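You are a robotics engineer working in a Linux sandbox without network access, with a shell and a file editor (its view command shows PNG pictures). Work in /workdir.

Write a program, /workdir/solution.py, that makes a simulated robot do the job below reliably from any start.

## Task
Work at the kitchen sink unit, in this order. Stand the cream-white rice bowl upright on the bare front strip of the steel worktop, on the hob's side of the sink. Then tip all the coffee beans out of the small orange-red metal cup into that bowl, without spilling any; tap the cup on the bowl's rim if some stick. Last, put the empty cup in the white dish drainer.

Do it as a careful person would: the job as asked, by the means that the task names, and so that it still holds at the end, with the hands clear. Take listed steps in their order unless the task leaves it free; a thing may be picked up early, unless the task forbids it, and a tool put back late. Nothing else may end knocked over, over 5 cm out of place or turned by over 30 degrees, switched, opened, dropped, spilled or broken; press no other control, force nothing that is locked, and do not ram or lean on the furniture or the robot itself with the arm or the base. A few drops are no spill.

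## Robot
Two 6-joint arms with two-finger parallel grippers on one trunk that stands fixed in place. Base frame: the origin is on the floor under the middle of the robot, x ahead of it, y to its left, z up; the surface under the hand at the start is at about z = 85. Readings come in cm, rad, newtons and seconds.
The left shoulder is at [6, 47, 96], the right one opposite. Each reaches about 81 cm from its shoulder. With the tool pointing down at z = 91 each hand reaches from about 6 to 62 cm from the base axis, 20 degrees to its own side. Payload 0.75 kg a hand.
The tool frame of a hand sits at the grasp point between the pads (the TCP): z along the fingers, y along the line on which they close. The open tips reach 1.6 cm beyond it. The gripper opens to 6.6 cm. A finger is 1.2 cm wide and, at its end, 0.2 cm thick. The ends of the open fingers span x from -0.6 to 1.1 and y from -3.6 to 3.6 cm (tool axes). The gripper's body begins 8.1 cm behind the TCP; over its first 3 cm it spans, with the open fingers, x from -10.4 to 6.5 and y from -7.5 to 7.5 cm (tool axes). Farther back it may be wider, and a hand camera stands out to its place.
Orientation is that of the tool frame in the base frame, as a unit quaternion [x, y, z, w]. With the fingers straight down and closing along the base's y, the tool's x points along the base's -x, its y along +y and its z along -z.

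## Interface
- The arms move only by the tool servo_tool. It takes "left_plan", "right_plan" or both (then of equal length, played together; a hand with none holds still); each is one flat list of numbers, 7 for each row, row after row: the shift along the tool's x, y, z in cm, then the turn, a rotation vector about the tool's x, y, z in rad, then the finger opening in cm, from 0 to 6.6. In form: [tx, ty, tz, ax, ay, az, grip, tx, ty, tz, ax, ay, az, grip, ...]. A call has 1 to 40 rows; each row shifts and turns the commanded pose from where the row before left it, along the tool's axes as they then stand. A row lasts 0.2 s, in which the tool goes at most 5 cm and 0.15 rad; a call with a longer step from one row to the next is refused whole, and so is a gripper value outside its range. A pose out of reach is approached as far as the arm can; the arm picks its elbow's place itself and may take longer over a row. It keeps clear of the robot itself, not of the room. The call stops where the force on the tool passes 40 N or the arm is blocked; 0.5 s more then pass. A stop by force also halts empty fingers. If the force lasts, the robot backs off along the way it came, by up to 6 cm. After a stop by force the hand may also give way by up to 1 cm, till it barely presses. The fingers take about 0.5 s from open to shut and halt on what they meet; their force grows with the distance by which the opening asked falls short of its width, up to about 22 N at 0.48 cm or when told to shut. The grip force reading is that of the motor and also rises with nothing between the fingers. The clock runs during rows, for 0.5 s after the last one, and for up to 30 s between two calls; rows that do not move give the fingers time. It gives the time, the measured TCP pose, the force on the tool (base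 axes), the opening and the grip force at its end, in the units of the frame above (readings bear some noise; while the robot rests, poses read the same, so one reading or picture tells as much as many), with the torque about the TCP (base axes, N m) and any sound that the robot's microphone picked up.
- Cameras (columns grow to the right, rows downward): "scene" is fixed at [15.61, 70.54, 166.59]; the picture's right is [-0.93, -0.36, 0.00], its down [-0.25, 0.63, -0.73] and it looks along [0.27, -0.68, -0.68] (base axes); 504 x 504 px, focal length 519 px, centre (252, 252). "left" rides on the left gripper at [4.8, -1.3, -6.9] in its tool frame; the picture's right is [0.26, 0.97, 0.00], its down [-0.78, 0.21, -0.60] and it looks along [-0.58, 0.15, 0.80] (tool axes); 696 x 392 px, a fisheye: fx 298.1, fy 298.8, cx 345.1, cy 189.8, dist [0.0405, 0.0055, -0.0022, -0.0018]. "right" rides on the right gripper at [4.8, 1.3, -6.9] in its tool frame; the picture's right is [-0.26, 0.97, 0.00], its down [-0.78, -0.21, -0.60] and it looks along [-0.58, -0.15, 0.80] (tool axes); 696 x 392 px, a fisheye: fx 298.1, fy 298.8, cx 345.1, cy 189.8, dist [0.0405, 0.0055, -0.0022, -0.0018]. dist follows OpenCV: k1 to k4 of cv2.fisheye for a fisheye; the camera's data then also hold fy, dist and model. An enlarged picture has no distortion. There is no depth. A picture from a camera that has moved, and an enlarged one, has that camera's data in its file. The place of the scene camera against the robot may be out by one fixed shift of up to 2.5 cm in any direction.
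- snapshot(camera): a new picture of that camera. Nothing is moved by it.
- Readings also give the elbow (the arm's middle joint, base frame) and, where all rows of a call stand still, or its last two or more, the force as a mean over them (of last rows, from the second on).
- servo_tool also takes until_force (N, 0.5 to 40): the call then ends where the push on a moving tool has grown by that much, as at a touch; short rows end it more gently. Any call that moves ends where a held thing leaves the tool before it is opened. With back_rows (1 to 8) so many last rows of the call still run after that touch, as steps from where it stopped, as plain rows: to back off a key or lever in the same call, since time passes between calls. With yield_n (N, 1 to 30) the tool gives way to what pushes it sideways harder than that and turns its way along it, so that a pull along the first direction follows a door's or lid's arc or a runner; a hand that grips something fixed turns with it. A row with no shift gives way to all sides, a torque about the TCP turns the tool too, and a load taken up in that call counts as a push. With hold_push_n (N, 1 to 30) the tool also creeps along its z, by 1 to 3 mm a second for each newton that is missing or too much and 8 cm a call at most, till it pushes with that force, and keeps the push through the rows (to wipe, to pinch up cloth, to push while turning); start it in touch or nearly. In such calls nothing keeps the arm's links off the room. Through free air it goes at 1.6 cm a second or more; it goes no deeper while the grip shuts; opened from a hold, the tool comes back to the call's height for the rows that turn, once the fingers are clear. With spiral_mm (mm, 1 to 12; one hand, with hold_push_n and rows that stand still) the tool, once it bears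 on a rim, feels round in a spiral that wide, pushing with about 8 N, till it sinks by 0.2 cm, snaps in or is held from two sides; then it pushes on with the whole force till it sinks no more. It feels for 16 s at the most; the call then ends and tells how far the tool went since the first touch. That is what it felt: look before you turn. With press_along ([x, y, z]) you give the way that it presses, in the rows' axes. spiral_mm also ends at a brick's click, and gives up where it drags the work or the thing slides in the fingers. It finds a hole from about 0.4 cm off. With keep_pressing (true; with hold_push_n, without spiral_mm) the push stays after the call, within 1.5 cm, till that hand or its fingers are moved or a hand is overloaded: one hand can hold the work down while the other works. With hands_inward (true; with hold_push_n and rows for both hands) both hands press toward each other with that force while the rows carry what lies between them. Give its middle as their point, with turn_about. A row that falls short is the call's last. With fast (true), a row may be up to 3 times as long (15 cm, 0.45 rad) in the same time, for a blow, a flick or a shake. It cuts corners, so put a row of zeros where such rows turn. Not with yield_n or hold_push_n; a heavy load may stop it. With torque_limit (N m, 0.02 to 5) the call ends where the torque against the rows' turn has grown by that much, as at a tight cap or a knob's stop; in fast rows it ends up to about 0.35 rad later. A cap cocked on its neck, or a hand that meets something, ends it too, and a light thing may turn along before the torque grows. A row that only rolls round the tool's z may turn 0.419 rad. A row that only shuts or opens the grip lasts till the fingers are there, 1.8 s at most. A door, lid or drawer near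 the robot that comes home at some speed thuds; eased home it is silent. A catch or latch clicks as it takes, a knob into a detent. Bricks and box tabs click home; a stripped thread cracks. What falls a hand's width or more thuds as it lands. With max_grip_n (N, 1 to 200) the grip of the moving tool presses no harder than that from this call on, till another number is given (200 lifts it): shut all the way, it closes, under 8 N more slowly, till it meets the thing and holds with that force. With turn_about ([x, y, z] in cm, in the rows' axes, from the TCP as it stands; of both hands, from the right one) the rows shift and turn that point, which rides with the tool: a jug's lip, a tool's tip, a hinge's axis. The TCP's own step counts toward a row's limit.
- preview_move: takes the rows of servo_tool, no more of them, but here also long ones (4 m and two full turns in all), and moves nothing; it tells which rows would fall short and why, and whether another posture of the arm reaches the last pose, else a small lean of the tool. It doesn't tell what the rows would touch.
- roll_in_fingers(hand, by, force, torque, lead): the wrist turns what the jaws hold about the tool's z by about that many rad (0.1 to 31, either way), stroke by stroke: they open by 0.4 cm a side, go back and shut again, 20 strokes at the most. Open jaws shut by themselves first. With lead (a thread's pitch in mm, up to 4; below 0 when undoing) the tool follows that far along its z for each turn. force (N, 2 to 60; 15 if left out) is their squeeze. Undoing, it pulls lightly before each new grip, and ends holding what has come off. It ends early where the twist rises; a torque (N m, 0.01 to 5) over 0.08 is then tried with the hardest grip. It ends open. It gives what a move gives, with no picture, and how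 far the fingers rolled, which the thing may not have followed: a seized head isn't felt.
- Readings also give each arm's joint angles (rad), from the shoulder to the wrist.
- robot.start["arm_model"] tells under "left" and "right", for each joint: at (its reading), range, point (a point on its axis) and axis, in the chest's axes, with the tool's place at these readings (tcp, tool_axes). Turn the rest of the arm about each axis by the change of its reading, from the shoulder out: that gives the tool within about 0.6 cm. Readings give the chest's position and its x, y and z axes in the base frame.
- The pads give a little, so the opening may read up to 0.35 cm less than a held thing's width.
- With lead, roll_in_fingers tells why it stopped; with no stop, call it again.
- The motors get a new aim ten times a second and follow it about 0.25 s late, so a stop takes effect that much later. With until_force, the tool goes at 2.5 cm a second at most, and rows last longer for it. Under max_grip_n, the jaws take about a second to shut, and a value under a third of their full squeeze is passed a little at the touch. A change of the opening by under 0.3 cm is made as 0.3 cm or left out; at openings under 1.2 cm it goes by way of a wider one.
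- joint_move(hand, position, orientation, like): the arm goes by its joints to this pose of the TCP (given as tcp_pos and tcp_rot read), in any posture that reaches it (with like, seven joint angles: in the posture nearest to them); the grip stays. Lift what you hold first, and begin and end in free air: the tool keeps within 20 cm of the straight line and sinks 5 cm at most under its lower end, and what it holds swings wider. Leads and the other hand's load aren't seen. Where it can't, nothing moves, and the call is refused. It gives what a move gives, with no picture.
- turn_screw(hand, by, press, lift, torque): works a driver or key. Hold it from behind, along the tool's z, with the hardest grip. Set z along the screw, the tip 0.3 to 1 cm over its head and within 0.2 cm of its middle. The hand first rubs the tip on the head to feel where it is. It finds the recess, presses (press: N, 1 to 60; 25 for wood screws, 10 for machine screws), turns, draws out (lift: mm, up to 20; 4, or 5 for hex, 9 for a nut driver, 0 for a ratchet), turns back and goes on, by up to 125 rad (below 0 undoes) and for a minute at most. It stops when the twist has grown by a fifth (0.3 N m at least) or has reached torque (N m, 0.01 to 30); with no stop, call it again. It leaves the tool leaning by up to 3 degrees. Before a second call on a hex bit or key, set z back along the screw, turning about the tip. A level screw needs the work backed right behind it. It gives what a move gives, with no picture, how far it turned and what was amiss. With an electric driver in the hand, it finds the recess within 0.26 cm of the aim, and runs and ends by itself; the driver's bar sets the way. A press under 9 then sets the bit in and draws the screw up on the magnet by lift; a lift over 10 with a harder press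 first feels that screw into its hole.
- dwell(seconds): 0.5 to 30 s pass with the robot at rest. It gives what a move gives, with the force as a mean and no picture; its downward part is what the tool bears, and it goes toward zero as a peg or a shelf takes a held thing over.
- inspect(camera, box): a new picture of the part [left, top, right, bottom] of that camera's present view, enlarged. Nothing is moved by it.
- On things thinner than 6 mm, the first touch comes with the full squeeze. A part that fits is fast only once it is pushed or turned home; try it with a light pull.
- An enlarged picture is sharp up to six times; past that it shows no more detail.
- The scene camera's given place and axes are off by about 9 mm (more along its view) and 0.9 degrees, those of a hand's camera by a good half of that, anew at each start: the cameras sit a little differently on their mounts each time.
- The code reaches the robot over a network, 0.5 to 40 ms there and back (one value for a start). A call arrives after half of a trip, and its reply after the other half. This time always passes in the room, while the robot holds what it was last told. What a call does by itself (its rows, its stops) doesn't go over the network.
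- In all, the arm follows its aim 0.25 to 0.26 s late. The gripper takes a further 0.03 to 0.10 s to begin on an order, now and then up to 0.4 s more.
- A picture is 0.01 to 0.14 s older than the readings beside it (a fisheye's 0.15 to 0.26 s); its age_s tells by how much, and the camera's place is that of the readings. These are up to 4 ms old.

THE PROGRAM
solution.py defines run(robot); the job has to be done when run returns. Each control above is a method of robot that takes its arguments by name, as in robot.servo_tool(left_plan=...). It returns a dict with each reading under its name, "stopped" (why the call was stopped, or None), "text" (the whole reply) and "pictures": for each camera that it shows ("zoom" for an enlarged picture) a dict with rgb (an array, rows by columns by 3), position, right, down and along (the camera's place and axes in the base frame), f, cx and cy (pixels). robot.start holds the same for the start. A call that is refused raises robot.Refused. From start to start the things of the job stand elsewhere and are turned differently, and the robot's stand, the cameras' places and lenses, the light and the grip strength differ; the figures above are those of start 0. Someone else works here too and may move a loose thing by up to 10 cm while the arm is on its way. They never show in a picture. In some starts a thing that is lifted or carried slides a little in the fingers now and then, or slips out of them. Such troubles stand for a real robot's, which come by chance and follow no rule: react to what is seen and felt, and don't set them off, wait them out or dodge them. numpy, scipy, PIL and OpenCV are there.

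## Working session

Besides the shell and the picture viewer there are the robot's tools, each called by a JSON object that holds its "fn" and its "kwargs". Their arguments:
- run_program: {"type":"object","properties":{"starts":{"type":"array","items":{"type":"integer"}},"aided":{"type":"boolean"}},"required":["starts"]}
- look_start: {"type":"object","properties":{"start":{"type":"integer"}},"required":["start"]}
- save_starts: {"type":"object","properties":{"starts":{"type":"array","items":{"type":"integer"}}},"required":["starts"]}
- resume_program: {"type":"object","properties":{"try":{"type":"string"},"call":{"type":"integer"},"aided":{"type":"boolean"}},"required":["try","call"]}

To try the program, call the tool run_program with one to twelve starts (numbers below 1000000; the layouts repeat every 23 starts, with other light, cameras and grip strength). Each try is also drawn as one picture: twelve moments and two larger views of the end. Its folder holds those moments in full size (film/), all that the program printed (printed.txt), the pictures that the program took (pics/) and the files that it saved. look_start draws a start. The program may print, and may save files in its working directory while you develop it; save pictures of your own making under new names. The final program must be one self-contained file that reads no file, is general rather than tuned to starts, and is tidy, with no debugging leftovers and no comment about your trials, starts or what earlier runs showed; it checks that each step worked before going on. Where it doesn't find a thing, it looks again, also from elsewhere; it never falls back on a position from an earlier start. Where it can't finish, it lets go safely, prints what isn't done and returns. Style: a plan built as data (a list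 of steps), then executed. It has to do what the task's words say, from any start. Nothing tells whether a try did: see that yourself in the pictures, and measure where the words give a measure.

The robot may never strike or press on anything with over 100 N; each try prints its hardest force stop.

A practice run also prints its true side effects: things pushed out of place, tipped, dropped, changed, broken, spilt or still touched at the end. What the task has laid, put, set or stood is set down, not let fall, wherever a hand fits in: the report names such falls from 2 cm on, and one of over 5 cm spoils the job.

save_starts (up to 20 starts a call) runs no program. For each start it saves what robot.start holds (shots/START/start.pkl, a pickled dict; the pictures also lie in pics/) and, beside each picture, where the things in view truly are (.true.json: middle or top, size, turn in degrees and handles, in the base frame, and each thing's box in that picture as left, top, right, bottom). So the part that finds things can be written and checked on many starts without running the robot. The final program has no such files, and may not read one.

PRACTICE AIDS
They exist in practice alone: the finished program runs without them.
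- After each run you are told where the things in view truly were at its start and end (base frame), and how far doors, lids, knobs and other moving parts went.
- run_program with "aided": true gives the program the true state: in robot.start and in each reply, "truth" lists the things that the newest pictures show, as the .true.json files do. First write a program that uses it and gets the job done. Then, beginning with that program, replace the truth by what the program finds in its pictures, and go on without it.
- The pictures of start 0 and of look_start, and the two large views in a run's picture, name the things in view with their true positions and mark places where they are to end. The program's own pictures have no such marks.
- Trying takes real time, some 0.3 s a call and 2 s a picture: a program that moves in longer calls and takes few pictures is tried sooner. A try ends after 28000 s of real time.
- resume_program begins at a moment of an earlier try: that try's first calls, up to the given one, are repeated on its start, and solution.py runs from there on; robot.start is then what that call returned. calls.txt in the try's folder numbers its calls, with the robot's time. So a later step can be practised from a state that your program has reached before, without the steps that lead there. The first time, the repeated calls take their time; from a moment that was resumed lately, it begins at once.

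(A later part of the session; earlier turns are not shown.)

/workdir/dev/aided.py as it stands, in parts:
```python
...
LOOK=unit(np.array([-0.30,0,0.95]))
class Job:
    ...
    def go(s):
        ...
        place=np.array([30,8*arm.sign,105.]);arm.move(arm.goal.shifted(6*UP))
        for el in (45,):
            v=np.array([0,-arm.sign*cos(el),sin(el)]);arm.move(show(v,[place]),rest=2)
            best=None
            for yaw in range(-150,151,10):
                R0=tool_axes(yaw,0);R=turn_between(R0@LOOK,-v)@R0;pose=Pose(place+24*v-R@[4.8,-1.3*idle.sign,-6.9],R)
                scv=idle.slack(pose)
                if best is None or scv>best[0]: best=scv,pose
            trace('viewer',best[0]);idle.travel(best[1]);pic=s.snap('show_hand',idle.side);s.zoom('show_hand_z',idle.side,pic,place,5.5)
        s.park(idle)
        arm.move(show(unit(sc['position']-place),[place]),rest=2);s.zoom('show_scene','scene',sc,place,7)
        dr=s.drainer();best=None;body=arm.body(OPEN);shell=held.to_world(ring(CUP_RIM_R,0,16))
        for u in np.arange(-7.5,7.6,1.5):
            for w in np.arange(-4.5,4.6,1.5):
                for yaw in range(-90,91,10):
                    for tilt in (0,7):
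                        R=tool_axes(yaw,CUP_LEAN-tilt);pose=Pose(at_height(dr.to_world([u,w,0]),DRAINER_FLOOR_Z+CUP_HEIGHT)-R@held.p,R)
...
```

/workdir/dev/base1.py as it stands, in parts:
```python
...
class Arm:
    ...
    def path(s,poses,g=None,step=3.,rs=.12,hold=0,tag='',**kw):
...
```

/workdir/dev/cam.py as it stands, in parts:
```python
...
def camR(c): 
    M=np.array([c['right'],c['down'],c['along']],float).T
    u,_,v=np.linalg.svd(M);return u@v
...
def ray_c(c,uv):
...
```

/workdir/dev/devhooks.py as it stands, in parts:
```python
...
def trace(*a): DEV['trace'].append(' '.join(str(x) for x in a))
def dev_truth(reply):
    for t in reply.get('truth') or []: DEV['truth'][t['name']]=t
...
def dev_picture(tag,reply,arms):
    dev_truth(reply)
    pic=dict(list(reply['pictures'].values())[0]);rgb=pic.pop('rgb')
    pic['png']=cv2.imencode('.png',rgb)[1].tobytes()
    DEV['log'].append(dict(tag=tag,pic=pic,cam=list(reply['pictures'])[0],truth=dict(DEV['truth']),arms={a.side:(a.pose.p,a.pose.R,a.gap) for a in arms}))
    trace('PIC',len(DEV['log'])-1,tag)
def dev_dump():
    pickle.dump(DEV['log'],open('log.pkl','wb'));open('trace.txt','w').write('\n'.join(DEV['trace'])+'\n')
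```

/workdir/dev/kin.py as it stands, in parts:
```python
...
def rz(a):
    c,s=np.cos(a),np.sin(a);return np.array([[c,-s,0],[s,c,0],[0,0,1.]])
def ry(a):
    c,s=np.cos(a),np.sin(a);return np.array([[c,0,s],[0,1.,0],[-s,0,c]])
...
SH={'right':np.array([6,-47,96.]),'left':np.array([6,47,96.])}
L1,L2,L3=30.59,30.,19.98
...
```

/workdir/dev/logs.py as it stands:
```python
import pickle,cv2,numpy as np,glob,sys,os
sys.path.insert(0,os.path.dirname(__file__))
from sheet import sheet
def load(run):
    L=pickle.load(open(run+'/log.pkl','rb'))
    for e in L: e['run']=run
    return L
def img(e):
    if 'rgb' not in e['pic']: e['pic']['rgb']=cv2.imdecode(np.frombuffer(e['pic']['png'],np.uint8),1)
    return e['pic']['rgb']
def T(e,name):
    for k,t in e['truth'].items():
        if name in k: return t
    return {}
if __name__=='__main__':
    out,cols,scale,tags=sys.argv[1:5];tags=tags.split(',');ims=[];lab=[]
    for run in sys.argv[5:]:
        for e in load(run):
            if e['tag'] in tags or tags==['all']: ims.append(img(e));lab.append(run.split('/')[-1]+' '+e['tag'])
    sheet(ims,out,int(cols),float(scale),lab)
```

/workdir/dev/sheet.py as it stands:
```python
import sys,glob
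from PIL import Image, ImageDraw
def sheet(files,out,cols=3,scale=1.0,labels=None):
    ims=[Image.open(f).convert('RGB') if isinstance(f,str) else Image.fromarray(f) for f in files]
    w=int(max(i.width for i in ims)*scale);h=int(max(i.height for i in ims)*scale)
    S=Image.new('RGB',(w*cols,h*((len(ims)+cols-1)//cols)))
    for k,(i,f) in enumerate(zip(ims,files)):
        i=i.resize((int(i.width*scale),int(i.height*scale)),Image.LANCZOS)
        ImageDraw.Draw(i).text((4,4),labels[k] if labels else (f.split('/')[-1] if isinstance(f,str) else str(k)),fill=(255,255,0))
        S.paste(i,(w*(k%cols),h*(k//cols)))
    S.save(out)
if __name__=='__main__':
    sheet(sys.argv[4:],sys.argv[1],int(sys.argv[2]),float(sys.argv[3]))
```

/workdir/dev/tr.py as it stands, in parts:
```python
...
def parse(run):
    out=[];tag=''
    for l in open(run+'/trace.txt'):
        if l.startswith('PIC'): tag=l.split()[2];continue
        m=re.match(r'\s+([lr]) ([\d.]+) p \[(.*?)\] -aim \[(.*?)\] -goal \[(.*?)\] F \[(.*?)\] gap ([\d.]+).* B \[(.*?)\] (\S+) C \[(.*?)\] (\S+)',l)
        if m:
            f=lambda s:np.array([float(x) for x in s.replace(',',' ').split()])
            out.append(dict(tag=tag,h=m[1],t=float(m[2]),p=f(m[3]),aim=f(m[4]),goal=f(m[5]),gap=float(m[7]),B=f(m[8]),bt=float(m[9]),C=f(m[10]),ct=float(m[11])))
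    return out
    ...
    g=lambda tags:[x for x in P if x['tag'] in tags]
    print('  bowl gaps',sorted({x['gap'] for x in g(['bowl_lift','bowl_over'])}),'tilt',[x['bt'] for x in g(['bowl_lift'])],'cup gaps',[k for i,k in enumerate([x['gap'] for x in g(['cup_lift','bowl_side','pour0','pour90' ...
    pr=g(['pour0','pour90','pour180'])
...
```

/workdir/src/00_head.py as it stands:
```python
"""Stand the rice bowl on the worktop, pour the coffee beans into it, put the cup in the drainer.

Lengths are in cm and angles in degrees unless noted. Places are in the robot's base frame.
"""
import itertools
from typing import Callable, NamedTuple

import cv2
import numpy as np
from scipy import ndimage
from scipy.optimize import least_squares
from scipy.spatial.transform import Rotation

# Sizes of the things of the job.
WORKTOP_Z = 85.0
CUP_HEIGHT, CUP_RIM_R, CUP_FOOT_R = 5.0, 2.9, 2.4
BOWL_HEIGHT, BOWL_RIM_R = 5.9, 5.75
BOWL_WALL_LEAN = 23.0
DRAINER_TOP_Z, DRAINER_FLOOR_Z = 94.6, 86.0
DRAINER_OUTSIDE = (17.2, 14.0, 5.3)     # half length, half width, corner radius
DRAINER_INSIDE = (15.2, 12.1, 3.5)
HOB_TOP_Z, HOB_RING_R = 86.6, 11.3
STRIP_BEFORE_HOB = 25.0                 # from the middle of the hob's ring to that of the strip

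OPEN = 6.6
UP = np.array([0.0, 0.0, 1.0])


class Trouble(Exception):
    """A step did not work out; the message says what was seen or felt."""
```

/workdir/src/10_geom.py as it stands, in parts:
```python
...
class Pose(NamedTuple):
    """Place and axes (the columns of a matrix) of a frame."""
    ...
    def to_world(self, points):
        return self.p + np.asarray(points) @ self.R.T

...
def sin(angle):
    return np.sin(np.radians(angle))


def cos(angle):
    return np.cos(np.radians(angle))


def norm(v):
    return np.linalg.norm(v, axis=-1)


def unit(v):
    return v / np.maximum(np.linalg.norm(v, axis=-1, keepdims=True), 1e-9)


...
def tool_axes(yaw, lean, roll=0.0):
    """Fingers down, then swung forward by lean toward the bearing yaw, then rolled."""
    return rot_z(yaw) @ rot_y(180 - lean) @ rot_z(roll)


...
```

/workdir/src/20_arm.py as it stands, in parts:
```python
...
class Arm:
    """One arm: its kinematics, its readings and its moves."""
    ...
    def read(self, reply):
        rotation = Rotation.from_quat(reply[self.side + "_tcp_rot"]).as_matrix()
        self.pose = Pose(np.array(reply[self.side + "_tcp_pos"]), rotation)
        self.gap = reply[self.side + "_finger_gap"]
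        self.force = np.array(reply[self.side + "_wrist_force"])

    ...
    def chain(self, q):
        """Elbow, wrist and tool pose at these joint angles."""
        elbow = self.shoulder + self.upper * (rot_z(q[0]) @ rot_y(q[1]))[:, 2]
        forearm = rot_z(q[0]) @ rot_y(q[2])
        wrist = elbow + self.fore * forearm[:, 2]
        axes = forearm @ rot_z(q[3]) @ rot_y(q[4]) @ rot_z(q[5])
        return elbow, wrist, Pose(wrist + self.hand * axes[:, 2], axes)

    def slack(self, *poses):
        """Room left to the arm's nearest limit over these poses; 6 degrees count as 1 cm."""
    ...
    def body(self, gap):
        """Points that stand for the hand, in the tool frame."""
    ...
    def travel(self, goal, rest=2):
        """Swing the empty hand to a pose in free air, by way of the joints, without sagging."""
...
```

```bash
cd /workdir && cat dev/kin.py | head -60; python3 - <<'E'
import pickle
s=pickle.load(open('/workdir/shots/1/start.pkl','rb'))
print(s['arm_model']['right'])
print(s['right_joint angles'], s['right_tcp_pos'])
import sys;sys.path.insert(0,'dev')
from logs import *
L=load('runs/011_start24');e=L[13];print(e['tag'],T(e,'bean cup'),{k:v for k,v in e['pic'].items() if k!='png'})
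E
```

```text
import numpy as np
from scipy.spatial.transform import Rotation as Ro
np.set_printoptions(precision=2,suppress=True,linewidth=200)
def rz(a):
    c,s=np.cos(a),np.sin(a);return np.array([[c,-s,0],[s,c,0],[0,0,1.]])
def ry(a):
    c,s=np.cos(a),np.sin(a);return np.array([[c,0,s],[0,1.,0],[-s,0,c]])
D=np.pi/180
def tool(yaw,lean=0.,roll=0.): return rz(yaw*D)@ry(np.pi-lean*D)@rz(roll*D)
SH={'right':np.array([6,-47,96.]),'left':np.array([6,47,96.])}
L1,L2,L3=30.59,30.,19.98
def ik(side,p,R):
    w=p-L3*R[:,2]-SH[side];az=np.arctan2(w[1],w[0]);r=np.hypot(w[0],w[1]);d=np.linalg.norm(w)
    if d>L1+L2-.01: return d,None
    fore=np.arctan2(r,w[2])+np.arccos((L2*L2+d*d-L1*L1)/(2*L2*d))
    M=(rz(az)@ry(fore)).T@R
    return d,np.array([az,fore,np.arctan2(M[1,2],M[0,2]),np.arccos(M[2,2]),np.arctan2(M[2,1],-M[2,0])])/D
def box(x,y,z,s=1.2):
    g=[np.linspace(a,b,max(2,int((b-a)/s)+2)) for a,b in (x,y,z)]
    return np.stack(np.meshgrid(*g),-1).reshape(-1,3)
def hand(side,gap):
    P=[]
    for z in np.linspace(1.6,-8,9):
        t=(1.6-z)/9.6
        for x in(-1,0,1):
            for y in (-1,1):
                P+=[[x*(.6+2.0*t),y*(gap/2+.2+2.2*t),z]]
    sy=1.3 if side=='right' else -1.3
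    return np.vstack([P,box((-2.6,2.6),(-7.5,7.5),(-12,-8.1)),box((-10.4,-5),(-2.3,2.3),(-13.5,-9.5)),box((4.2,6.5),(sy-1,sy+1),(-9,-6.7)),box((-3.2,3.2),(-3.2,3.2),(-23,-12))])
def rrect(P,hx,hy,r):
    q=np.abs(P[:,:2])-[hx-r,hy-r];return np.linalg.norm(np.maximum(q,0),axis=1)+np.minimum(q.max(1),0)-r
def drainer_clear(P,c,yaw):
    Q=(P-[c[0],c[1],0])@rz(yaw*D)
    inner=-rrect(Q,15.2,12.1,3.5)-np.clip(94.6-Q[:,2],0,9)*.2
    outer=rrect(Q,18.7,14,5)
    h=np.maximum(np.maximum(inner,outer),0);v=np.maximum(Q[:,2]-94.8,0)
    d=np.hypot(h,v);return np.where(d>0,d,np.maximum(np.maximum(inner,outer),Q[:,2]-94.8)).min()
{'at': [0.86533, 0.12846, 0.0, 1.04615, 0.00122, 1.97693, 0.86429], 'range': [[-3.05433, 3.05433], [-1.81514, 1.22173], [0.0, 0.0], [0.03491, 3.10669], [-3.05433, 3.05433], [-1.8326, 2.19911], [-3.05433, 3.05433]], 'point': [[6.0, -47.0, -4.8], [6.0, -47.0, 0.0], [6.0, -47.0, 0.0], [12.32, -39.58, 28.99], [24.28, -25.53, 36.71], [30.27, -18.51, 40.57], [30.19, -18.58, 30.09]], 'axis': [[0.0, 0.0, 1.0], [-0.7613, 0.6484, 0.0], [0.0, 0.0, 0.0], [-0.7613, 0.6484, 0.0], [0.5981, 0.7023, 0.3859], [-0.7616, 0.648, 0.0011], [-0.0073, -0.0069, -1.0]], 'slides': [False, False, False, False, False, False, False], 'tcp': [30.13, -18.64, 20.59], 'tool_axes': [[-1.0, -0.0007, 0.0065], [-0.0007, 1.0, -0.0069], [-0.0065, -0.0069, -1.0]]}
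[0.866, 0.129, 0.0, 1.045, 0.002, 1.977, 0.864] [30.14, -18.63, 116.58]
cup_lift {'name': 'coffee bean cup', 'centre': [27.6, 3.1, 89.0], 'size': [6.0, 5.7, 5.0], 'yaw': 153.0, 'tilt': 5, 'foot_top_z': [86.2, 91.8]} {'position': array([20.04, -3.89, 89.73]), 'right': array([-0.5045,  0.845 ,  0.1775]), 'down': array([ 0.0969, -0.1488,  0.9841]), 'along': array([ 0.858 ,  0.5136, -0.0068]), 'f': 298.1, 'cx': 345.1, 'cy': 189.8, 'fy': 298.8, 'dist': array([ 0.0405,  0.0055, -0.0022, -0.0018]), 'model': 'fisheye', 'age_s': 0.17}
```

```bash
cd /workdir && cat > dev/errfit.py <<'E'
import re,sys,numpy as np
sys.path.insert(0,'dev')
from kin import *
from scipy.optimize import least_squares
def fk(side,q):
    q=q*D;F=rz(q[0])@ry(q[2]);el=SH[side]+L1*(rz(q[0])@ry(q[1]))[:,2];w=el+L2*F[:,2];R=F@rz(q[3])@ry(q[4])@rz(q[5]);return w+L3*R[:,2],R
def rows(run):
    tag='';out=[]
    for l in open(run+'/trace.txt'):
        if l.startswith('PIC'): tag=l.split()[2];continue
        m=re.match(r'\s+([lr]) ([\d.]+) p \[(.*?)\] .* gap ([\d.]+) q \[(.*?)\].* C \[(.*?)\] (\S+)',l)
        if m and m[1]=='r' and tag in('cup_lift','bowl_side','pour0','pour90','pour180','poured_s','upright','show_hand_z','show_scene','drain_via') :
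            f=lambda s:np.array([float(x) for x in s.replace(',',' ').split()])
            p=f(m[3]);w=f(m[5])
            q=least_squares(lambda x:fk('right',np.r_[x,w])[0]-p,[20,20,100]).x
            out.append((tag,np.r_[q,w],p,f(m[6]),float(m[7]),float(m[4])))
    return out
for run in sys.argv[1:]:
    Rw=rows(run)
    if len(Rw)<20: continue
    def res(x,full=False):
        o=[];t=[]
        for tag,q,p,C,tilt,gap in Rw:
            P,R=fk('right',q+x[:6]);o.append(P+R@x[6:9]-C);a=R@(ry(x[9]*D)@np.array([0,np.sin(x[10]*D),np.cos(x[10]*D)]));t.append(np.degrees(np.arccos(a[2]))-tilt)
        if full: return np.array(o),np.array(t)
        return np.r_[np.ravel(o)/.1,np.array(t)/1.,x[:6]/3]
    best=min((least_squares(res,np.r_[np.zeros(9),a,0]) for a in(-125,125)),key=lambda r:r.cost);x=best.x;o,t=res(x,True)
    print(run[-7:],'dq',x[:6],'c',x[6:9],x[9:],'rms',o.std(0),'max',np.abs(o).max(),'tilt rms %.1f'%t.std(),'gap',Rw[0][5],Rw[-1][5])
E
python3 dev/errfit.py runs/011_*
```

```text
start24 dq [ 1.14  0.44  0.44 -3.08 -1.25  0.  ] c [-0.47  0.18  1.76] [-122.55    5.  ] rms [0.15 0.35 0.44] max 1.792986745538883 tilt rms 8.9 gap 5.14 5.1
start26 dq [ 0.24  0.41 -0.13 -1.23  0.94  0.  ] c [0.9  0.02 0.29] [-124.52   -1.21] rms [0.04 0.05 0.05] max 0.12352433002234875 tilt rms 0.5 gap 5.31 5.31
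start27 dq [ 0.07  0.79 -0.81 -1.69  2.98  0.  ] c [1.88 0.11 0.17] [234.86  -1.52] rms [0.12 0.1  0.08] max 0.3947404871431335 tilt rms 1.1 gap 5.13 5.02
start28 dq [-1.13 -0.36 -0.11  3.21 -0.09 -0.  ] c [0.59 0.03 0.59] [-123.24   -3.63] rms [0.08 0.06 0.08] max 0.3744092276804025 tilt rms 0.6 gap 5.33 5.3
start29 dq [ 0.01 -0.87  0.5   0.26 -2.16  0.  ] c [-0.15 -0.    0.5 ] [-119.14   -5.74] rms [0.05 0.09 0.09] max 0.25224572166456305 tilt rms 1.5 gap 5.08 4.97
start30 dq [-0.17  0.11 -0.33 -0.11  0.99  0.  ] c [1.16 0.18 0.4 ] [240.31  -4.42] rms [0.04 0.07 0.05] max 0.33700103224831857 tilt rms 0.4 gap 5.24 5.2
start31 dq [ 0.5   0.04  0.06 -1.15 -0.53  0.  ] c [-0.02  0.03  0.44] [-121.09   -0.49] rms [0.08 0.06 0.1 ] max 0.331647739592114 tilt rms 0.6 gap 5.15 4.99
start32 dq [ 0.34 -0.49  0.43 -0.19 -1.82 -0.  ] c [-0.05  0.01  0.9 ] [238.67  -2.65] rms [0.04 0.06 0.06] max 0.32478402659157624 tilt rms 0.6 gap 5.15 5.11
start33 dq [ 0.72  0.25  0.53 -2.43 -0.98 -0.  ] c [0.13 0.07 0.56] [-125.15    3.15] rms [0.15 0.23 0.19] max 1.0905039906022225 tilt rms 7.5 gap 5.22 5.22
start35 dq [-0.02 -0.89 -0.36 -0.72 -0.35  0.  ] c [ 0.75 -0.01  0.12] [234.82   2.53] rms [0.14 0.11 0.14] max 0.5623342272289307 tilt rms 0.9 gap 5.14 4.79
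```

```bash
cd /workdir && python3 - <<'E'
import sys,glob;sys.path.insert(0,'dev')
from logs import *
ims=[];lab=[]
for run in sorted(glob.glob('runs/011_*')):
    for e in load(run):
        if e['tag'] in('show_hand_z','show_scene','poured_s'): ims.append(cv2.resize(img(e),(260,260),interpolation=cv2.INTER_AREA));lab.append(run[-2:]+' '+e['tag'])
sheet(ims,'/tmp/a.png',6,1,lab)
E
```

```text
(no output)
```

View /tmp/a.png

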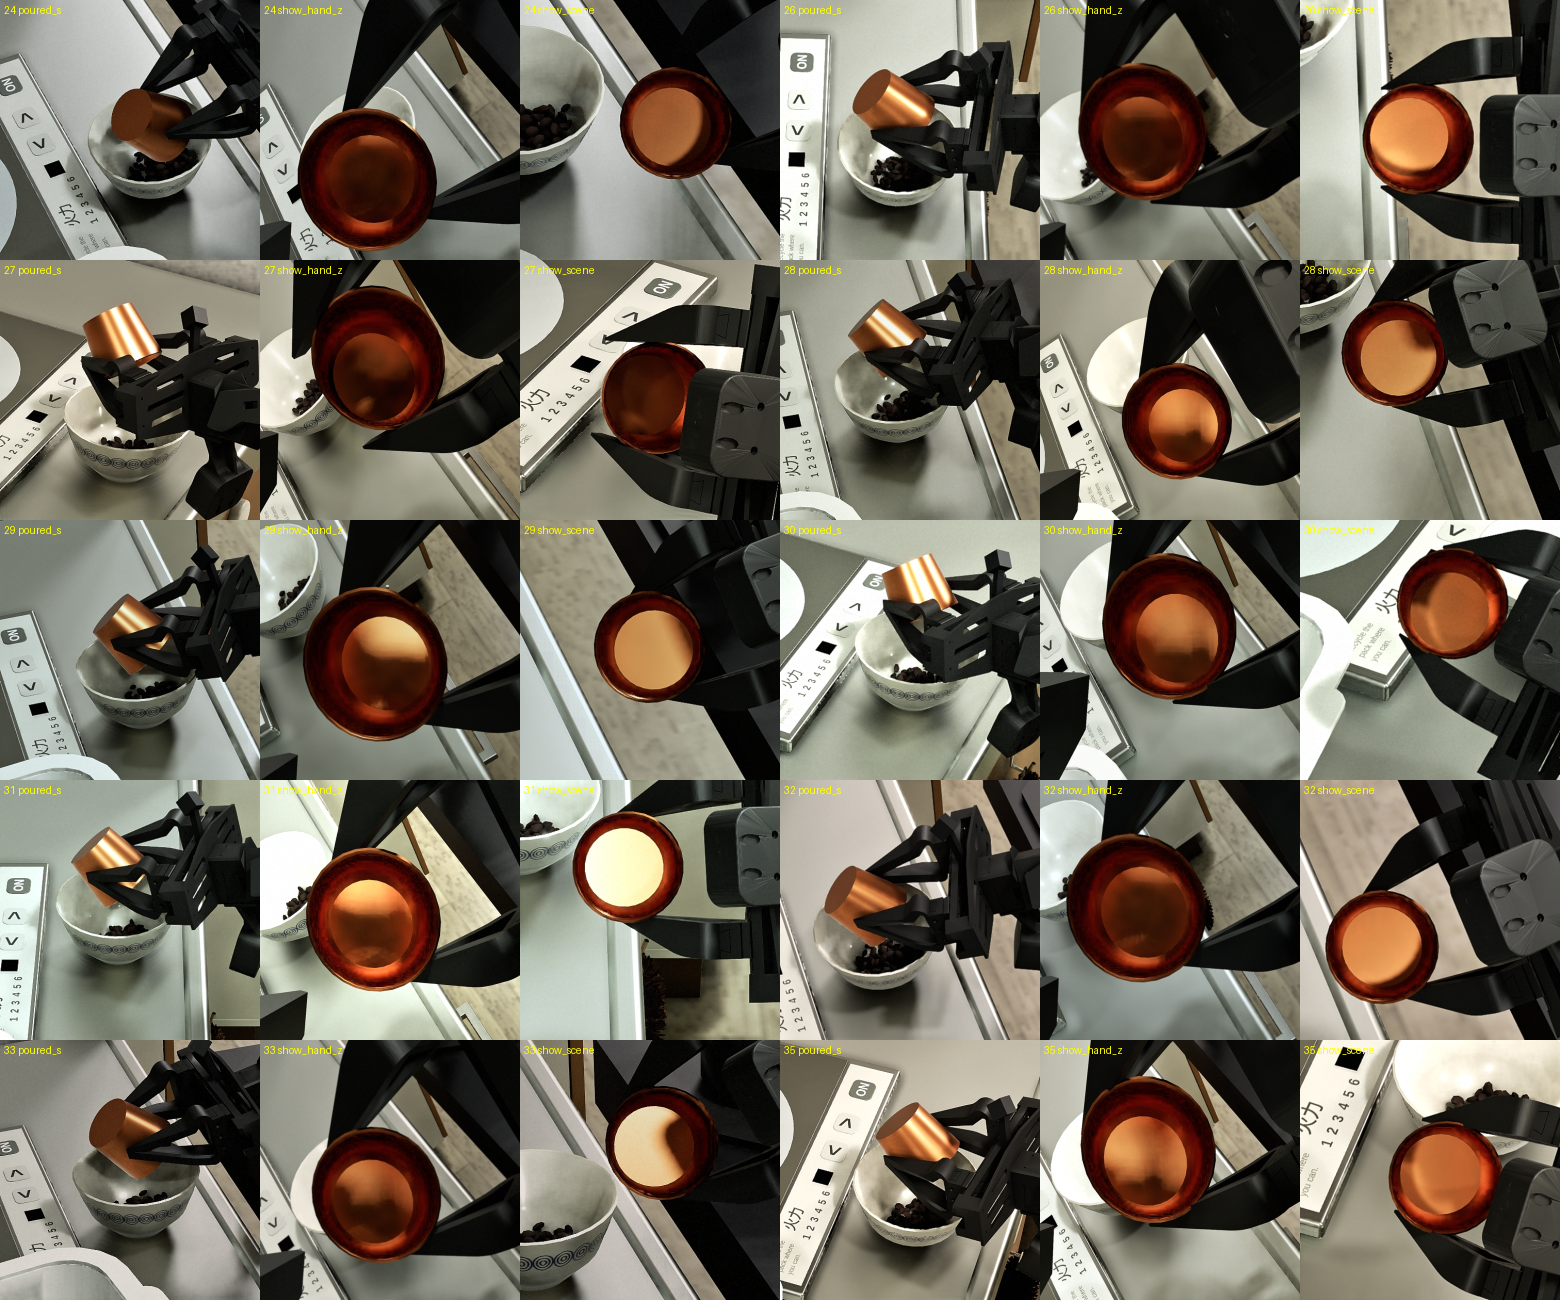

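```bash
cd /workdir && cat > dev/cal1.py <<'E'
import sys,glob,time;sys.path.insert(0,'dev')
from logs import *
from cam import *
from kin import rz,ry,SH,L1,L2,L3,D
from scipy.optimize import least_squares
import itertools
def joints(side,p,R):
    w=p-L3*R[:,2]-SH[side];d=np.linalg.norm(w);az=np.arctan2(w[1],w[0]);sl=np.arctan2(np.hypot(w[0],w[1]),w[2])
    up=sl-np.arccos((L1*L1+d*d-L2*L2)/(2*L1*d));fo=sl+np.arccos((L2*L2+d*d-L1*L1)/(2*L2*d));M=(rz(az)@ry(fo)).T@R
    return np.array([az,up,fo,np.arctan2(M[1,2],M[0,2]),np.arccos(M[2,2]),np.arctan2(M[2,1],-M[2,0])])/D
def fk(side,q):
    q=q*D;F=rz(q[0])@ry(q[2]);el=SH[side]+L1*(rz(q[0])@ry(q[1]))[:,2];w=el+L2*F[:,2];R=F@rz(q[3])@ry(q[4])@rz(q[5]);return w+L3*R[:,2],R
sift=cv2.SIFT_create(contrastThreshold=0.015)
def feats(e):
    im=img(e);g=cv2.cvtColor(im,cv2.COLOR_RGB2GRAY)
    g=(255*(g/255.)**.7).astype(np.uint8)
    k,d=sift.detectAndCompute(g,None);uv=np.array([x.pt for x in k])-.25
    d=np.sqrt(d/d.sum(1,keepdims=True))
    return uv,ray_c(e['pic'],uv),d
def calib(E,side='right',verbose=True):
    F=[feats(e) for e in E];Q=[joints(side,*e['arms'][side][:2]) for e in E]
    p,R=E[0]['arms'][side][:2];mp=R.T@(E[0]['pic']['position']-p);mR=R.T@camR(E[0]['pic'])
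    I=[];J=[];A=[];B=[]
    for i,j in itertools.combinations(range(len(E)),2):
        for m,n in cv2.BFMatcher().knnMatch(F[i][2],F[j][2],k=2):
            if m.distance<.75*n.distance and np.linalg.norm(F[i][0][m.queryIdx]-F[j][0][m.trainIdx])>4:
                I.append(i);J.append(j);A.append(F[i][1][m.queryIdx]);B.append(F[j][1][m.trainIdx])
    I,J,A,B=map(np.array,(I,J,A,B))
    def cams(x):
        o=[fk(side,q+x[:6]) for q in Q];dR=cv2.Rodrigues(x[9:12]*D)[0]
        return np.array([p+R@(mp+x[6:9]) for p,R in o]),np.array([R@dR@mR for p,R in o])
    def epi(x):
        P,Rs=cams(x);a=np.einsum('nij,nj->ni',Rs[I],A);b=np.einsum('nij,nj->ni',Rs[J],B);t=P[J]-P[I]
        na,nb=np.cross(t,a),np.cross(t,b)
        return (na*b).sum(1)/np.sqrt((na**2).sum(1)+(nb**2).sum(1))/D
    sig=np.array([1,1,1,3,3,3,.5,.5,.5,.4,.4,.4]);x=np.zeros(12)
    for s in (2,1,.5,.25,.12,.12):
        def res(x):
            r=epi(x)/s;return np.r_[r/np.sqrt(1+r*r/2),x/sig*2]
        x=least_squares(res,x,max_nfev=15).x
    r=epi(x);ok=np.abs(r)<.3
    if verbose: print(E[0]['run'][-7:],'n',len(r),'in',ok.sum(),'med %.3f'%np.median(np.abs(r[ok])),'dq',x[:6],'mount',x[6:9],x[9:])
    return x,cams,(I,J,ok)
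if __name__=='__main__':
  for run in sys.argv[1:]:
    E=[e for e in load(run) if e['cam']=='right' and e['tag'] in('surveyA','surveyB','strip','bowl_top','bowl_pre','bowl_over','bowl_set','cup_top','cup_pre8','bowl_side','pour90','poured','drain_via','cup_set')]
    t=time.time();calib(E);
E
python3 dev/cal1.py runs/011_start2[4-9] runs/011_start3[0-5]
```

```text
start24 n 2605 in 605 med 0.067 dq [ 0.    0.02 -0.18 -3.38 -0.12 -3.2 ] mount [0.12 0.57 0.21] [ 0.13  0.22 -0.09]
start25 n 950 in 167 med 0.053 dq [-0.    0.27 -0.5   1.87  2.91  4.85] mount [ 0.84  0.28 -0.29] [-0.09 -0.03  0.08]
start26 n 2619 in 592 med 0.064 dq [-0.   -0.04  0.02 -1.34  0.83  2.26] mount [-0.44  0.35  0.11] [0.41 0.45 0.02]
start27 n 2439 in 422 med 0.062 dq [-0.   -0.42 -0.61 -1.95  3.26 -0.24] mount [-0.09  0.19 -0.18] [ 0.02 -0.3  -0.02]
start28 n 2480 in 372 med 0.067 dq [-0.   -0.44 -0.01  3.62 -0.24  0.13] mount [ 0.07 -0.33  0.14] [-0.11 -0.07  0.02]
start29 n 2535 in 492 med 0.065 dq [-0.   -0.41  0.09  0.48 -1.9  -0.06] mount [ 0.28 -0.27 -0.51] [ 0.2  -0.35  0.02]
start30 n 2402 in 536 med 0.058 dq [ 0.   -0.18  0.07 -0.25  1.33  2.26] mount [ 0.12 -0.15  0.33] [-0.11 -0.24  0.05]
start31 n 2613 in 627 med 0.079 dq [ 0.    0.12  0.13 -1.12 -0.44  0.47] mount [-0.07  0.35  0.19] [-0.07 -0.3  -0.01]
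start32 n 2426 in 481 med 0.061 dq [ 0.   -0.8  -0.5  -0.02 -1.58  0.57] mount [-0.4  -0.52  0.34] [ 0.37 -0.01  0.03]
start33 n 2337 in 475 med 0.062 dq [ 0.    0.68  0.25 -2.29  0.21 -0.51] mount [-0.12  0.45 -0.28] [ 0.04 -0.18 -0.03]
start35 n 2586 in 533 med 0.062 dq [ 0.    0.45  0.35 -0.36  0.9  -0.61] mount [-0.07 -0.63 -0.1 ] [ 0.12 -0.21  0.02]
```

```bash
cd /workdir && sed -n '/cup_lift/,/drain_via/p' runs/011_start33/trace.txt | sed -e 's/-aim.*gap/gap/' | cut -c1-170
```

```text
PIC 13 cup_lift
    r 72.4 p [29.45  6.43 95.88] gap 5.22 q [-62.  39.  83.]  B [32.5, -27.2, 88.0] 0 C [29.3, 7.3, 95.3] 4
pour 3.588911540298618 0 -1
    r 76.3 p [ 30.62 -15.   100.37] gap 5.22 q [-24.  67.  71.]  B [32.5, -27.2, 88.0] 0 C [31.0, -14.6, 99.8] 29
PIC 14 bowl_side
    r 78.6 p [ 32.53 -27.01  98.01] gap 5.22 q [-69.  51. 108.]  B [32.5, -27.2, 88.0] 0 C [33.0, -26.2, 98.0] 1
PIC 15 pour0
    r 80.0 p [ 32.37 -27.64  95.73] gap 5.22 q [-71.  48. 106.]  B [32.5, -27.2, 88.0] 0 C [32.9, -26.9, 95.6] 6
    r 81.3 p [ 31.61 -29.02  95.64] gap 5.22 q [-52.  45.  64.]  B [32.5, -27.2, 88.0] 0 C [32.1, -28.5, 95.4] 24
    r 82.6 p [ 31.67 -29.55  96.08] gap 5.22 q [-33.  47.  24.]  B [32.5, -27.2, 88.0] 0 C [32.1, -29.3, 95.7] 40
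    r 83.9 p [ 32.25 -29.9   96.4 ] gap 5.22 q [-24.  49.  -7.]  B [32.5, -27.2, 88.0] 0 C [32.7, -29.8, 96.0] 50
    r 85.2 p [ 32.97 -29.79  95.9 ] gap 5.22 q [-18.  51. -34.]  B [32.5, -27.2, 88.0] 0 C [33.4, -29.8, 95.4] 59
    r 86.0 p [ 33.11 -29.7   95.63] gap 5.22 q [-17.  51. -41.]  B [32.5, -27.2, 88.0] 0 C [33.5, -29.7, 95.2] 61
PIC 16 pour90
    r 87.3 p [ 33.75 -29.34  95.47] gap 5.22 q [-14.  53. -64.]  B [32.5, -27.2, 88.0] 0 C [34.2, -29.4, 95.0] 66
    r 88.6 p [ 34.31 -28.99  95.28] gap 5.22 q [-12.  54. -86.]  B [32.5, -27.2, 88.0] 0 C [34.8, -29.0, 94.8] 69
    r 89.9 p [ 34.72 -28.3   95.28] gap 5.22 q [ -10.   56. -107.]  B [32.5, -27.2, 88.0] 0 C [35.2, -28.4, 94.8] 71
    r 91.2 p [ 35.08 -27.69  95.26] gap 5.22 q [  -9.   57. -127.]  B [32.5, -27.2, 88.0] 0 C [35.6, -27.7, 94.7] 71
    r 92.2 p [ 35.05 -27.24  95.26] gap 5.22 q [  -9.   58. -137.]  B [32.5, -27.2, 88.0] 0 C [35.6, -27.2, 94.7] 70
PIC 17 pour180
    r 93.5 p [ 35.21 -26.98  94.38] gap 5.22 q [ -15.   52. -131.]  B [32.5, -27.2, 88.0] 0 C [35.8, -26.9, 93.9] 75
    r 94.8 p [ 34.97 -27.16  94.51] gap 5.22 q [ -23.   48. -122.]  B [32.5, -27.2, 88.0] 0 C [35.6, -27.0, 94.2] 82
    r 96.1 p [ 34.81 -27.19  94.5 ] gap 5.22 q [ -34.   44. -111.]  B [32.5, -27.2, 88.0] 0 C [35.5, -26.9, 94.3] 89
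    r 97.5 p [ 34.72 -27.21  94.72] gap 5.22 q [-46.  42. -98.]  B [32.5, -27.2, 88.0] 0 C [35.4, -26.8, 94.6] 96
    r 98.8 p [ 34.63 -27.07  94.88] gap 5.22 q [-59.  41. -84.]  B [32.5, -27.2, 88.0] 0 C [35.3, -26.5, 94.9] 103
    r 100.1 p [ 34.21 -27.2   95.11] gap 5.22 q [-72.  44. -70.]  B [32.5, -27.2, 88.0] 0 C [34.9, -26.5, 95.2] 110
    r 101.4 p [ 33.83 -27.14  95.68] gap 5.22 q [-83.  49. -56.]  B [32.5, -27.2, 88.0] 0 C [34.4, -26.3, 95.9] 117
    r 102.7 p [ 33.43 -27.19  95.18] gap 5.22 q [-92.  55. -44.]  B [32.5, -27.2, 88.0] 0 C [34.0, -26.2, 95.5] 124
    r 104.0 p [ 32.97 -27.23  95.12] gap 5.22 q [-98.  63. -35.]  B [32.5, -27.2, 88.0] 0 C [33.5, -26.1, 95.4] 130
    r 105.0 p [ 32.83 -27.25  95.06] gap 5.22 q [-101.   67.  -30.]  B [32.5, -27.2, 88.0] 0 C [33.3, -26.1, 95.4] 133
    r 106.5 p [ 32.8  -27.26  95.01] gap 5.22 q [-101.   67.  -30.]  B [32.5, -27.2, 88.0] 0 C [33.3, -26.1, 95.3] 133
PIC 18 poured
PIC 19 poured_s
    r 115.1 p [ 32.02 -29.69  97.91] gap 5.22 q [-29.  51.  12.]  B [32.5, -27.2, 88.0] 0 C [32.5, -29.5, 97.5] 43
    r 117.6 p [ 32.61 -27.1   98.19] gap 5.22 q [-71.  50. 110.]  B [32.5, -27.2, 88.0] 0 C [33.1, -26.3, 98.1] 1
PIC 20 upright
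    r 118.7 p [ 32.52 -27.34 103.06] gap 5.22 q [-62.  56.  94.]  B [32.5, -27.2, 88.0] 0 C [33.1, -26.6, 103.1] 1
show 4.0
    r 121.3 p [ 30.22  -9.52 103.83] gap 5.22 q [-65.  93.  63.]  B [32.5, -27.2, 88.0] 0 C [30.5, -9.0, 103.9] 45
viewer 9.157316298878763
    l 124.6 p [ 30.83   5.55 113.93] gap 6.59 q [55. 68. 68.]  B [32.5, -27.2, 88.0] 0 C [30.5, -8.9, 103.9] 45
PIC 21 show_hand
PIC 22 show_hand_z
    l 127.6 p [ 24.33  43.8  116.05] gap 6.59 q [  0. 111.  10.]  B [32.5, -27.2, 88.0] 0 C [30.5, -8.9, 103.9] 45
show 3.9
    r 129.3 p [ 29.57  -9.48 104.19] gap 5.22 q [-47. 100.  36.]  B [32.5, -27.2, 88.0] 0 C [29.9, -9.3, 104.1] 57
PIC 23 show_scene
drain 3.8901833054411092 (np.float64(3.0), np.float64(3.0), 40, 0, np.float64(1.816972175735182), np.float64(3.0239074353698028))
slack 2.2583804901924087
    r 132.8 p [ 49.62  -1.42 103.98] gap 5.22 q [-16.  26.  19.]  B [32.5, -27.2, 88.0] 0 C [49.6, -0.5, 103.3] 3
PIC 24 drain_via
```

```bash
cd /workdir && python3 dev/logs.py /tmp/a.png 4 0.56 bowl_top,bowl_set runs/011_*
```

```text
(no output)
```

View /tmp/a.png

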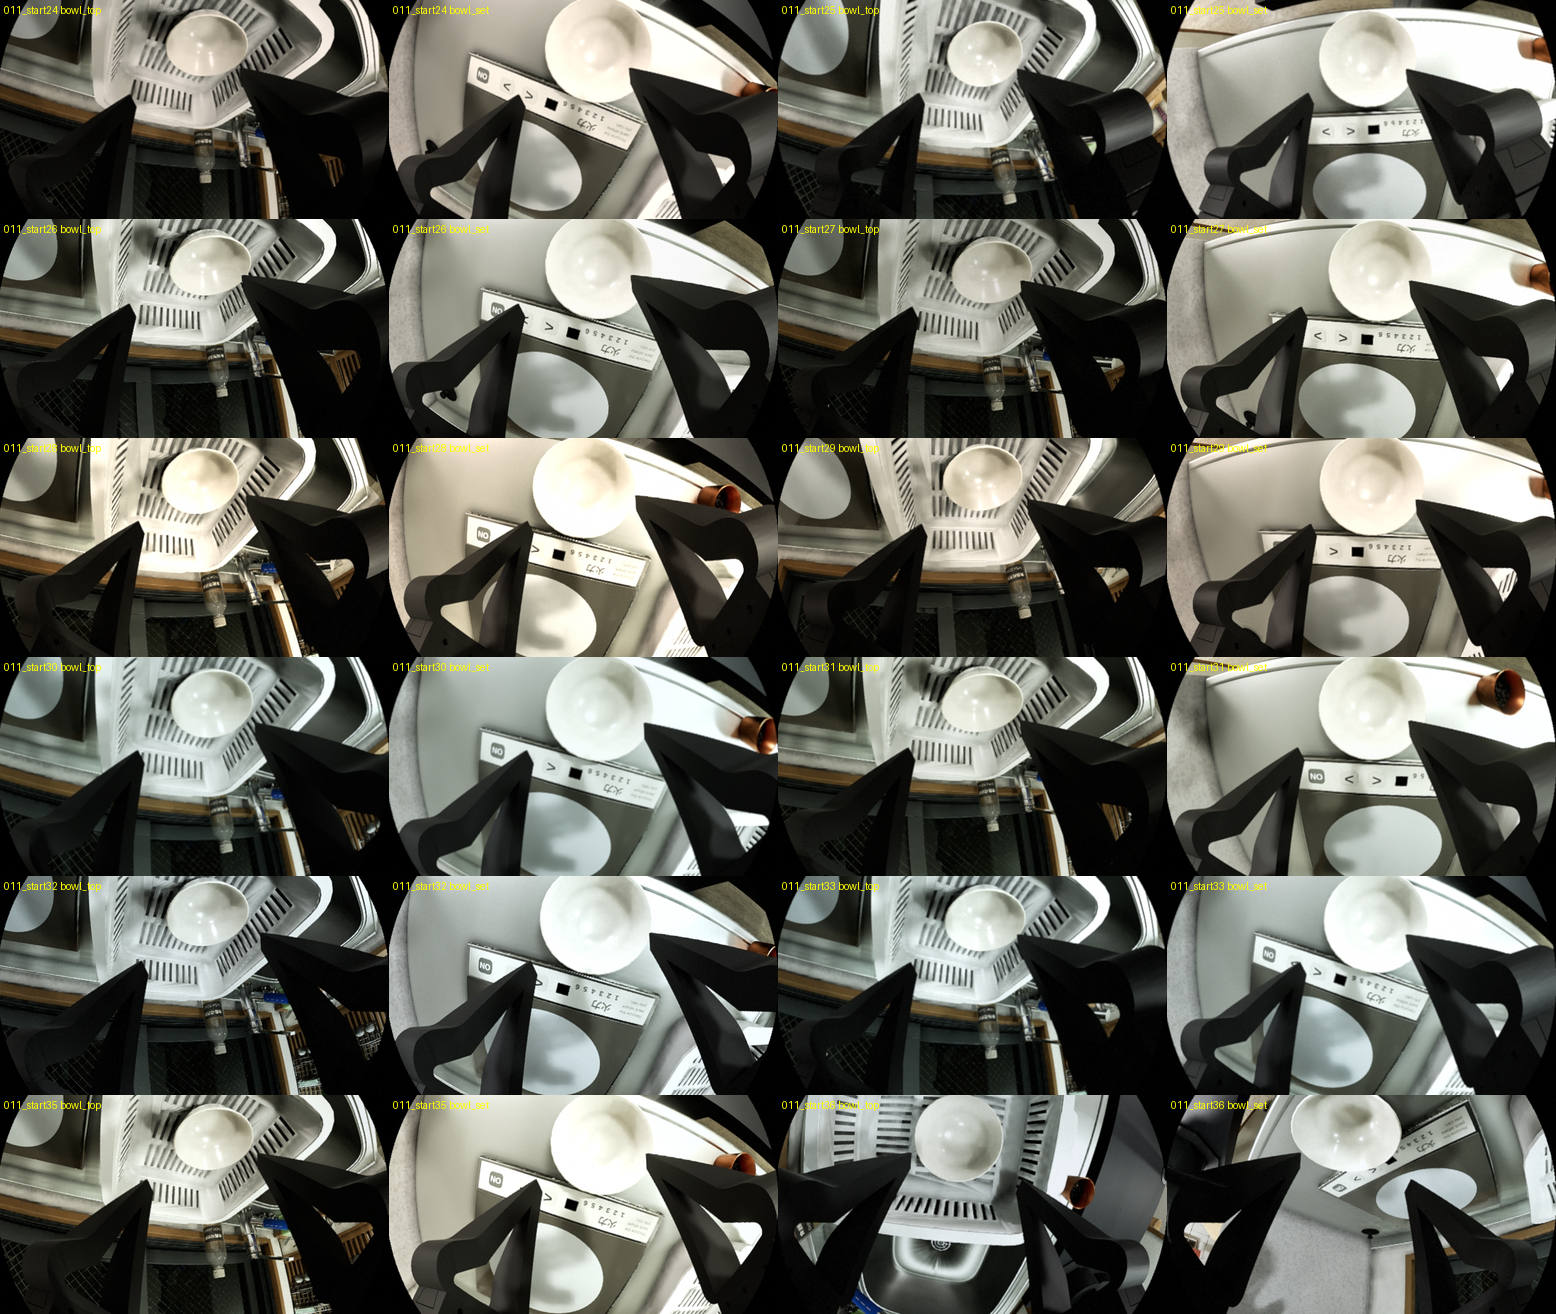

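```bash
cd /workdir && cat > dev/lib.py <<'E'
import pickle,types,numpy as np
def build(*files):
    ns={};exec('\n'.join(open('/workdir/'+f).read() for f in files),ns);return types.SimpleNamespace(**ns),ns
class Fake:
    class Refused(Exception): pass
    def __init__(s,n=0): s.start=pickle.load(open(f'/workdir/shots/{n}/start.pkl','rb'))
E
cat > dev/des.py <<'E'
import sys;sys.path.insert(0,'dev')
from lib import *
m,ns=build('src/00_head.py','dev/devhooks.py','src/10_geom.py','src/20_arm.py');globals().update(ns)
arm=Arm(Fake(),'right');body=arm.body(6.6);rng=np.random.default_rng(1);C=[]
AX=np.array([-.58,-.15,.8]);LOOK=unit(np.array([-.4,0,.9]))
for _ in range(30000):
    v=[rng.integers(24,50),rng.integers(-32,3),rng.integers(104,113),rng.integers(-7,12)*10,rng.integers(0,10)*5,rng.integers(-12,13)*10]
    P=Pose(np.array(v[:3],float),tool_axes(*v[3:]))
    if arm.slack(P)<2.5: continue
    w=P.to_world(body)
    if w[:,2].min()<101 or w[:,1].min()<-42 or w[:,0].min()<14: continue
    c=P.to_world([4.8,1.3,-6.9]);d=P.R@LOOK
    if d[2]>-.62: continue
    h=c+d*(88-c[2])/d[2]
    if not(38<h[0]<62 and -32<h[1]<6): continue
    C.append((v,arm.joints(P),h))
print(len(C))
Q=np.array([c[1] for c in C]);W=Q/[15,15,15,35,25,70]
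sel=[int(np.argmin(norm(W-arm.joints(Pose(np.array([30,-22,112.]),tool_axes(0,0)))/[15,15,15,35,25,70])))]
for k in range(13): sel.append(int(np.argmax(np.min(norm(W[:,None]-W[sel]),1))))
order=[sel.pop(0)]
while sel:
    j=min(sel,key=lambda j:np.abs(Q[j]-Q[order[-1]]).max());sel.remove(j);order.append(j)
for j in order: print([int(x) for x in C[j][0]],C[j][1].round(),C[j][2].round())
print([tuple(int(x) for x in C[j][0]) for j in order])
E
python3 dev/des.py
```

```text
6340
[32, -22, 111, 60, 0, 60] [ 44.  12.  80.   0. 100.  44.] [ 40. -21.  88.]
[31, -13, 106, 0, 35, -60] [ 68.  13.  97. -34.  72.  16.] [48. -4. 88.]
[47, -19, 105, -50, 40, -100] [ 49.  41.  88. -40.  98.  -4.] [ 59. -23.  88.]
[32, -28, 109, 10, 40, -110] [ 51. -16.  92. -30.  59. -60.] [ 43. -18.  88.]
[46, -18, 111, 20, 30, -110] [ 40.  19.  83. -11.  68. -89.] [51. -8. 88.]
[46, -25, 107, 40, 45, -110] [  24.    4.  100.   19.   37. -137.] [ 51. -11.  88.]
[49, -15, 107, 100, 30, -70] [  26.   42.   79.   29.   91. -141.] [39. -4. 88.]
[38, -14, 106, -30, 45, 120] [  64.   29.   95.  -45.   89. -144.] [ 46. -28.  88.]
[35, -26, 108, 100, 30, 50] [ 20.   5.  92.  30.  83. -32.] [39. -5. 88.]
[49, -22, 107, 110, 45, 120] [14. 39. 87. 45. 96. 27.] [52. -6. 88.]
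[47, -16, 105, 60, 45, 110] [ 29.  18. 102.  33.  43.  62.] [61. -7. 88.]
[25, -22, 109, 80, 40, 100] [ 36. -17.  92.  31.  61.  48.] [38. -7. 88.]
[31, -13, 106, 40, 45, 100] [ 60.  -1. 102. -24.  37. 134.] [51. -9. 88.]
[43, 2, 107, 20, 40, 100] [ 61.  44.  81. -27.  68. 144.] [61. -1. 88.]
[(32, -22, 111, 60, 0, 60), (31, -13, 106, 0, 35, -60), (47, -19, 105, -50, 40, -100), (32, -28, 109, 10, 40, -110), (46, -18, 111, 20, 30, -110), (46, -25, 107, 40, 45, -110), (49, -15, 107, 100, 30, -70), (38, -14, 106, -30, 45, 120), (35, -26, 108, 100, 30, 50), (49, -22, 107, 110, 45, 120), (47, -16, 105, 60, 45, 110), (25, -22, 109, 80, 40, 100), (31, -13, 106, 40, 45, 100), (43, 2, 107, 20, 40, 100)]
```

```bash
cd /workdir && cat > dev/survey.py <<'E'
POSES=[(30,-22,112,0,0,0),(32, -22, 111, 60, 0, 60), (33,-4,109,30,12,0), (31, -13, 106, 0, 35, -60), (47, -19, 105, -50, 40, -100), (32, -28, 109, 10, 40, -110), (46, -18, 111, 20, 30, -110), (46, -25, 107, 40, 45, -110), (49, -15, 107, 100, 30, -70), (35, -26, 108, 100, 30, 50), (49, -22, 107, 110, 45, 120), (47, -16, 105, 60, 45, 110), (25, -22, 109, 80, 40, 100), (31, -13, 106, 40, 45, 100), (43, 2, 107, 20, 40, 100), (48,-6,105,45,20,0), (33,-8,104,50,-8,0)]
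def run(robot):
    arms=[Arm(robot,'left'),Arm(robot,'right')];dev_truth(robot.start)
    def park(arm): arm.travel(Pose(np.array([24,arm.sign*44,116.]),tool_axes(0,0)),rest=0)
    try:
        park(arms[0])
        both=T('worktop')['top'][1]>-30 and T('worktop')['top'][0]<35
        for arm in arms[::-1] if both else arms[1:]:
            m=-arm.sign
            for k,(x,y,z,yaw,lean,roll) in enumerate(POSES):
                arm.travel(Pose(np.array([x,m*y,z],float),tool_axes(m*yaw,lean,m*roll)));dev_picture('cal%d'%k,robot.snapshot(camera=arm.side),arms)
            park(arm)
        dev_picture('scene',robot.snapshot(camera='scene'),arms)
    except Trouble as e: print('TROUBLE',e)
    finally: dev_dump()
E
python3 - <<'E'
import sys;sys.path.insert(0,'/workdir/dev')
from lib import *
m,ns=build('src/00_head.py','dev/devhooks.py','src/10_geom.py','src/20_arm.py','dev/survey.py');globals().update(ns)
arm=Arm(Fake(),'right');prev=None
for v in POSES:
    P=Pose(np.array(v[:3],float),tool_axes(*v[3:]));q=arm.joints(P)
    if prev is not None:
        path=[arm.chain(prev+t*(q-prev))[2] for t in np.linspace(0,1,13)];w=np.vstack([x.to_world(arm.body(6.6)) for x in path])
        print(v,q.round(),'slack %.1f'%arm.slack(*path),w.min(0).round(),w.max(0).round())
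    prev=q
E
cat src/00_head.py dev/devhooks.py src/10_geom.py src/20_arm.py dev/survey.py > solution.py
```

```text
(32, -22, 111, 60, 0, 60) [ 44.  12.  80.   0. 100.  44.] slack 3.5 [ 24. -30. 109.] [ 42. -14. 135.]
(33, -4, 109, 30, 12, 0) [60. 37. 75. -6. 95. 29.] slack 2.7 [ 25. -30. 107.] [ 43.   3. 134.]
(31, -13, 106, 0, 35, -60) [ 68.  13.  97. -34.  72.  16.] slack 2.7 [ 14. -19. 103.] [ 41.   3. 132.]
(47, -19, 105, -50, 40, -100) [ 49.  41.  88. -40.  98.  -4.] slack 4.1 [ 14. -22. 101.] [ 51.  -1. 127.]
(32, -28, 109, 10, 40, -110) [ 51. -16.  92. -30.  59. -60.] slack 3.7 [ 14. -36. 101.] [ 51.  -4. 131.]
(46, -18, 111, 20, 30, -110) [ 40.  19.  83. -11.  68. -89.] slack 3.7 [ 14. -36. 106.] [ 49. -10. 133.]
(46, -25, 107, 40, 45, -110) [  24.    4.  100.   19.   37. -137.] slack 4.2 [ 30. -39. 103.] [ 49. -10. 133.]
(49, -15, 107, 100, 30, -70) [  26.   42.   79.   29.   91. -141.] slack 2.6 [ 30. -39. 103.] [ 56. -11. 129.]
(35, -26, 108, 100, 30, 50) [ 20.   5.  92.  30.  83. -32.] slack 2.6 [ 29. -41. 104.] [ 56. -11. 131.]
(49, -22, 107, 110, 45, 120) [14. 39. 87. 45. 96. 27.] slack 4.3 [ 29. -41. 104.] [ 63. -18. 130.]
(47, -16, 105, 60, 45, 110) [ 29.  18. 102.  33.  43.  62.] slack 4.3 [ 35. -40. 101.] [ 63. -13. 126.]
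(25, -22, 109, 80, 40, 100) [ 36. -17.  92.  31.  61.  48.] slack 3.4 [ 18. -40. 101.] [ 52. -13. 129.]
(31, -13, 106, 40, 45, 100) [ 60.  -1. 102. -24.  37. 134.] slack 3.4 [ 15. -40. 102.] [ 35. -10. 129.]
(43, 2, 107, 20, 40, 100) [ 61.  44.  81. -27.  68. 144.] slack 2.5 [ 15. -29. 102.] [ 47.   7. 128.]
(48, -6, 105, 45, 20, 0) [44. 48. 76.  0. 84. -1.] slack 1.2 [ 26. -16. 103.] [ 55.   7. 128.]
(33, -8, 104, 50, -8, 0) [ 55.  42.  80.   1. 108.   5.] slack 1.2 [ 26. -16. 102.] [ 54.   3. 128.]
```

```bash
cd /workdir && sed -i "s/            for k,(x,y,z,yaw,lean,roll) in enumerate(POSES):/            for k,(x,y,z,yaw,lean,roll) in enumerate(POSES):\n                if m<0 and k in (10,11): x-=10;z+=2/" dev/survey.py && cat src/00_head.py dev/devhooks.py src/10_geom.py src/20_arm.py dev/survey.py > solution.py
```

```text
(no output)
```

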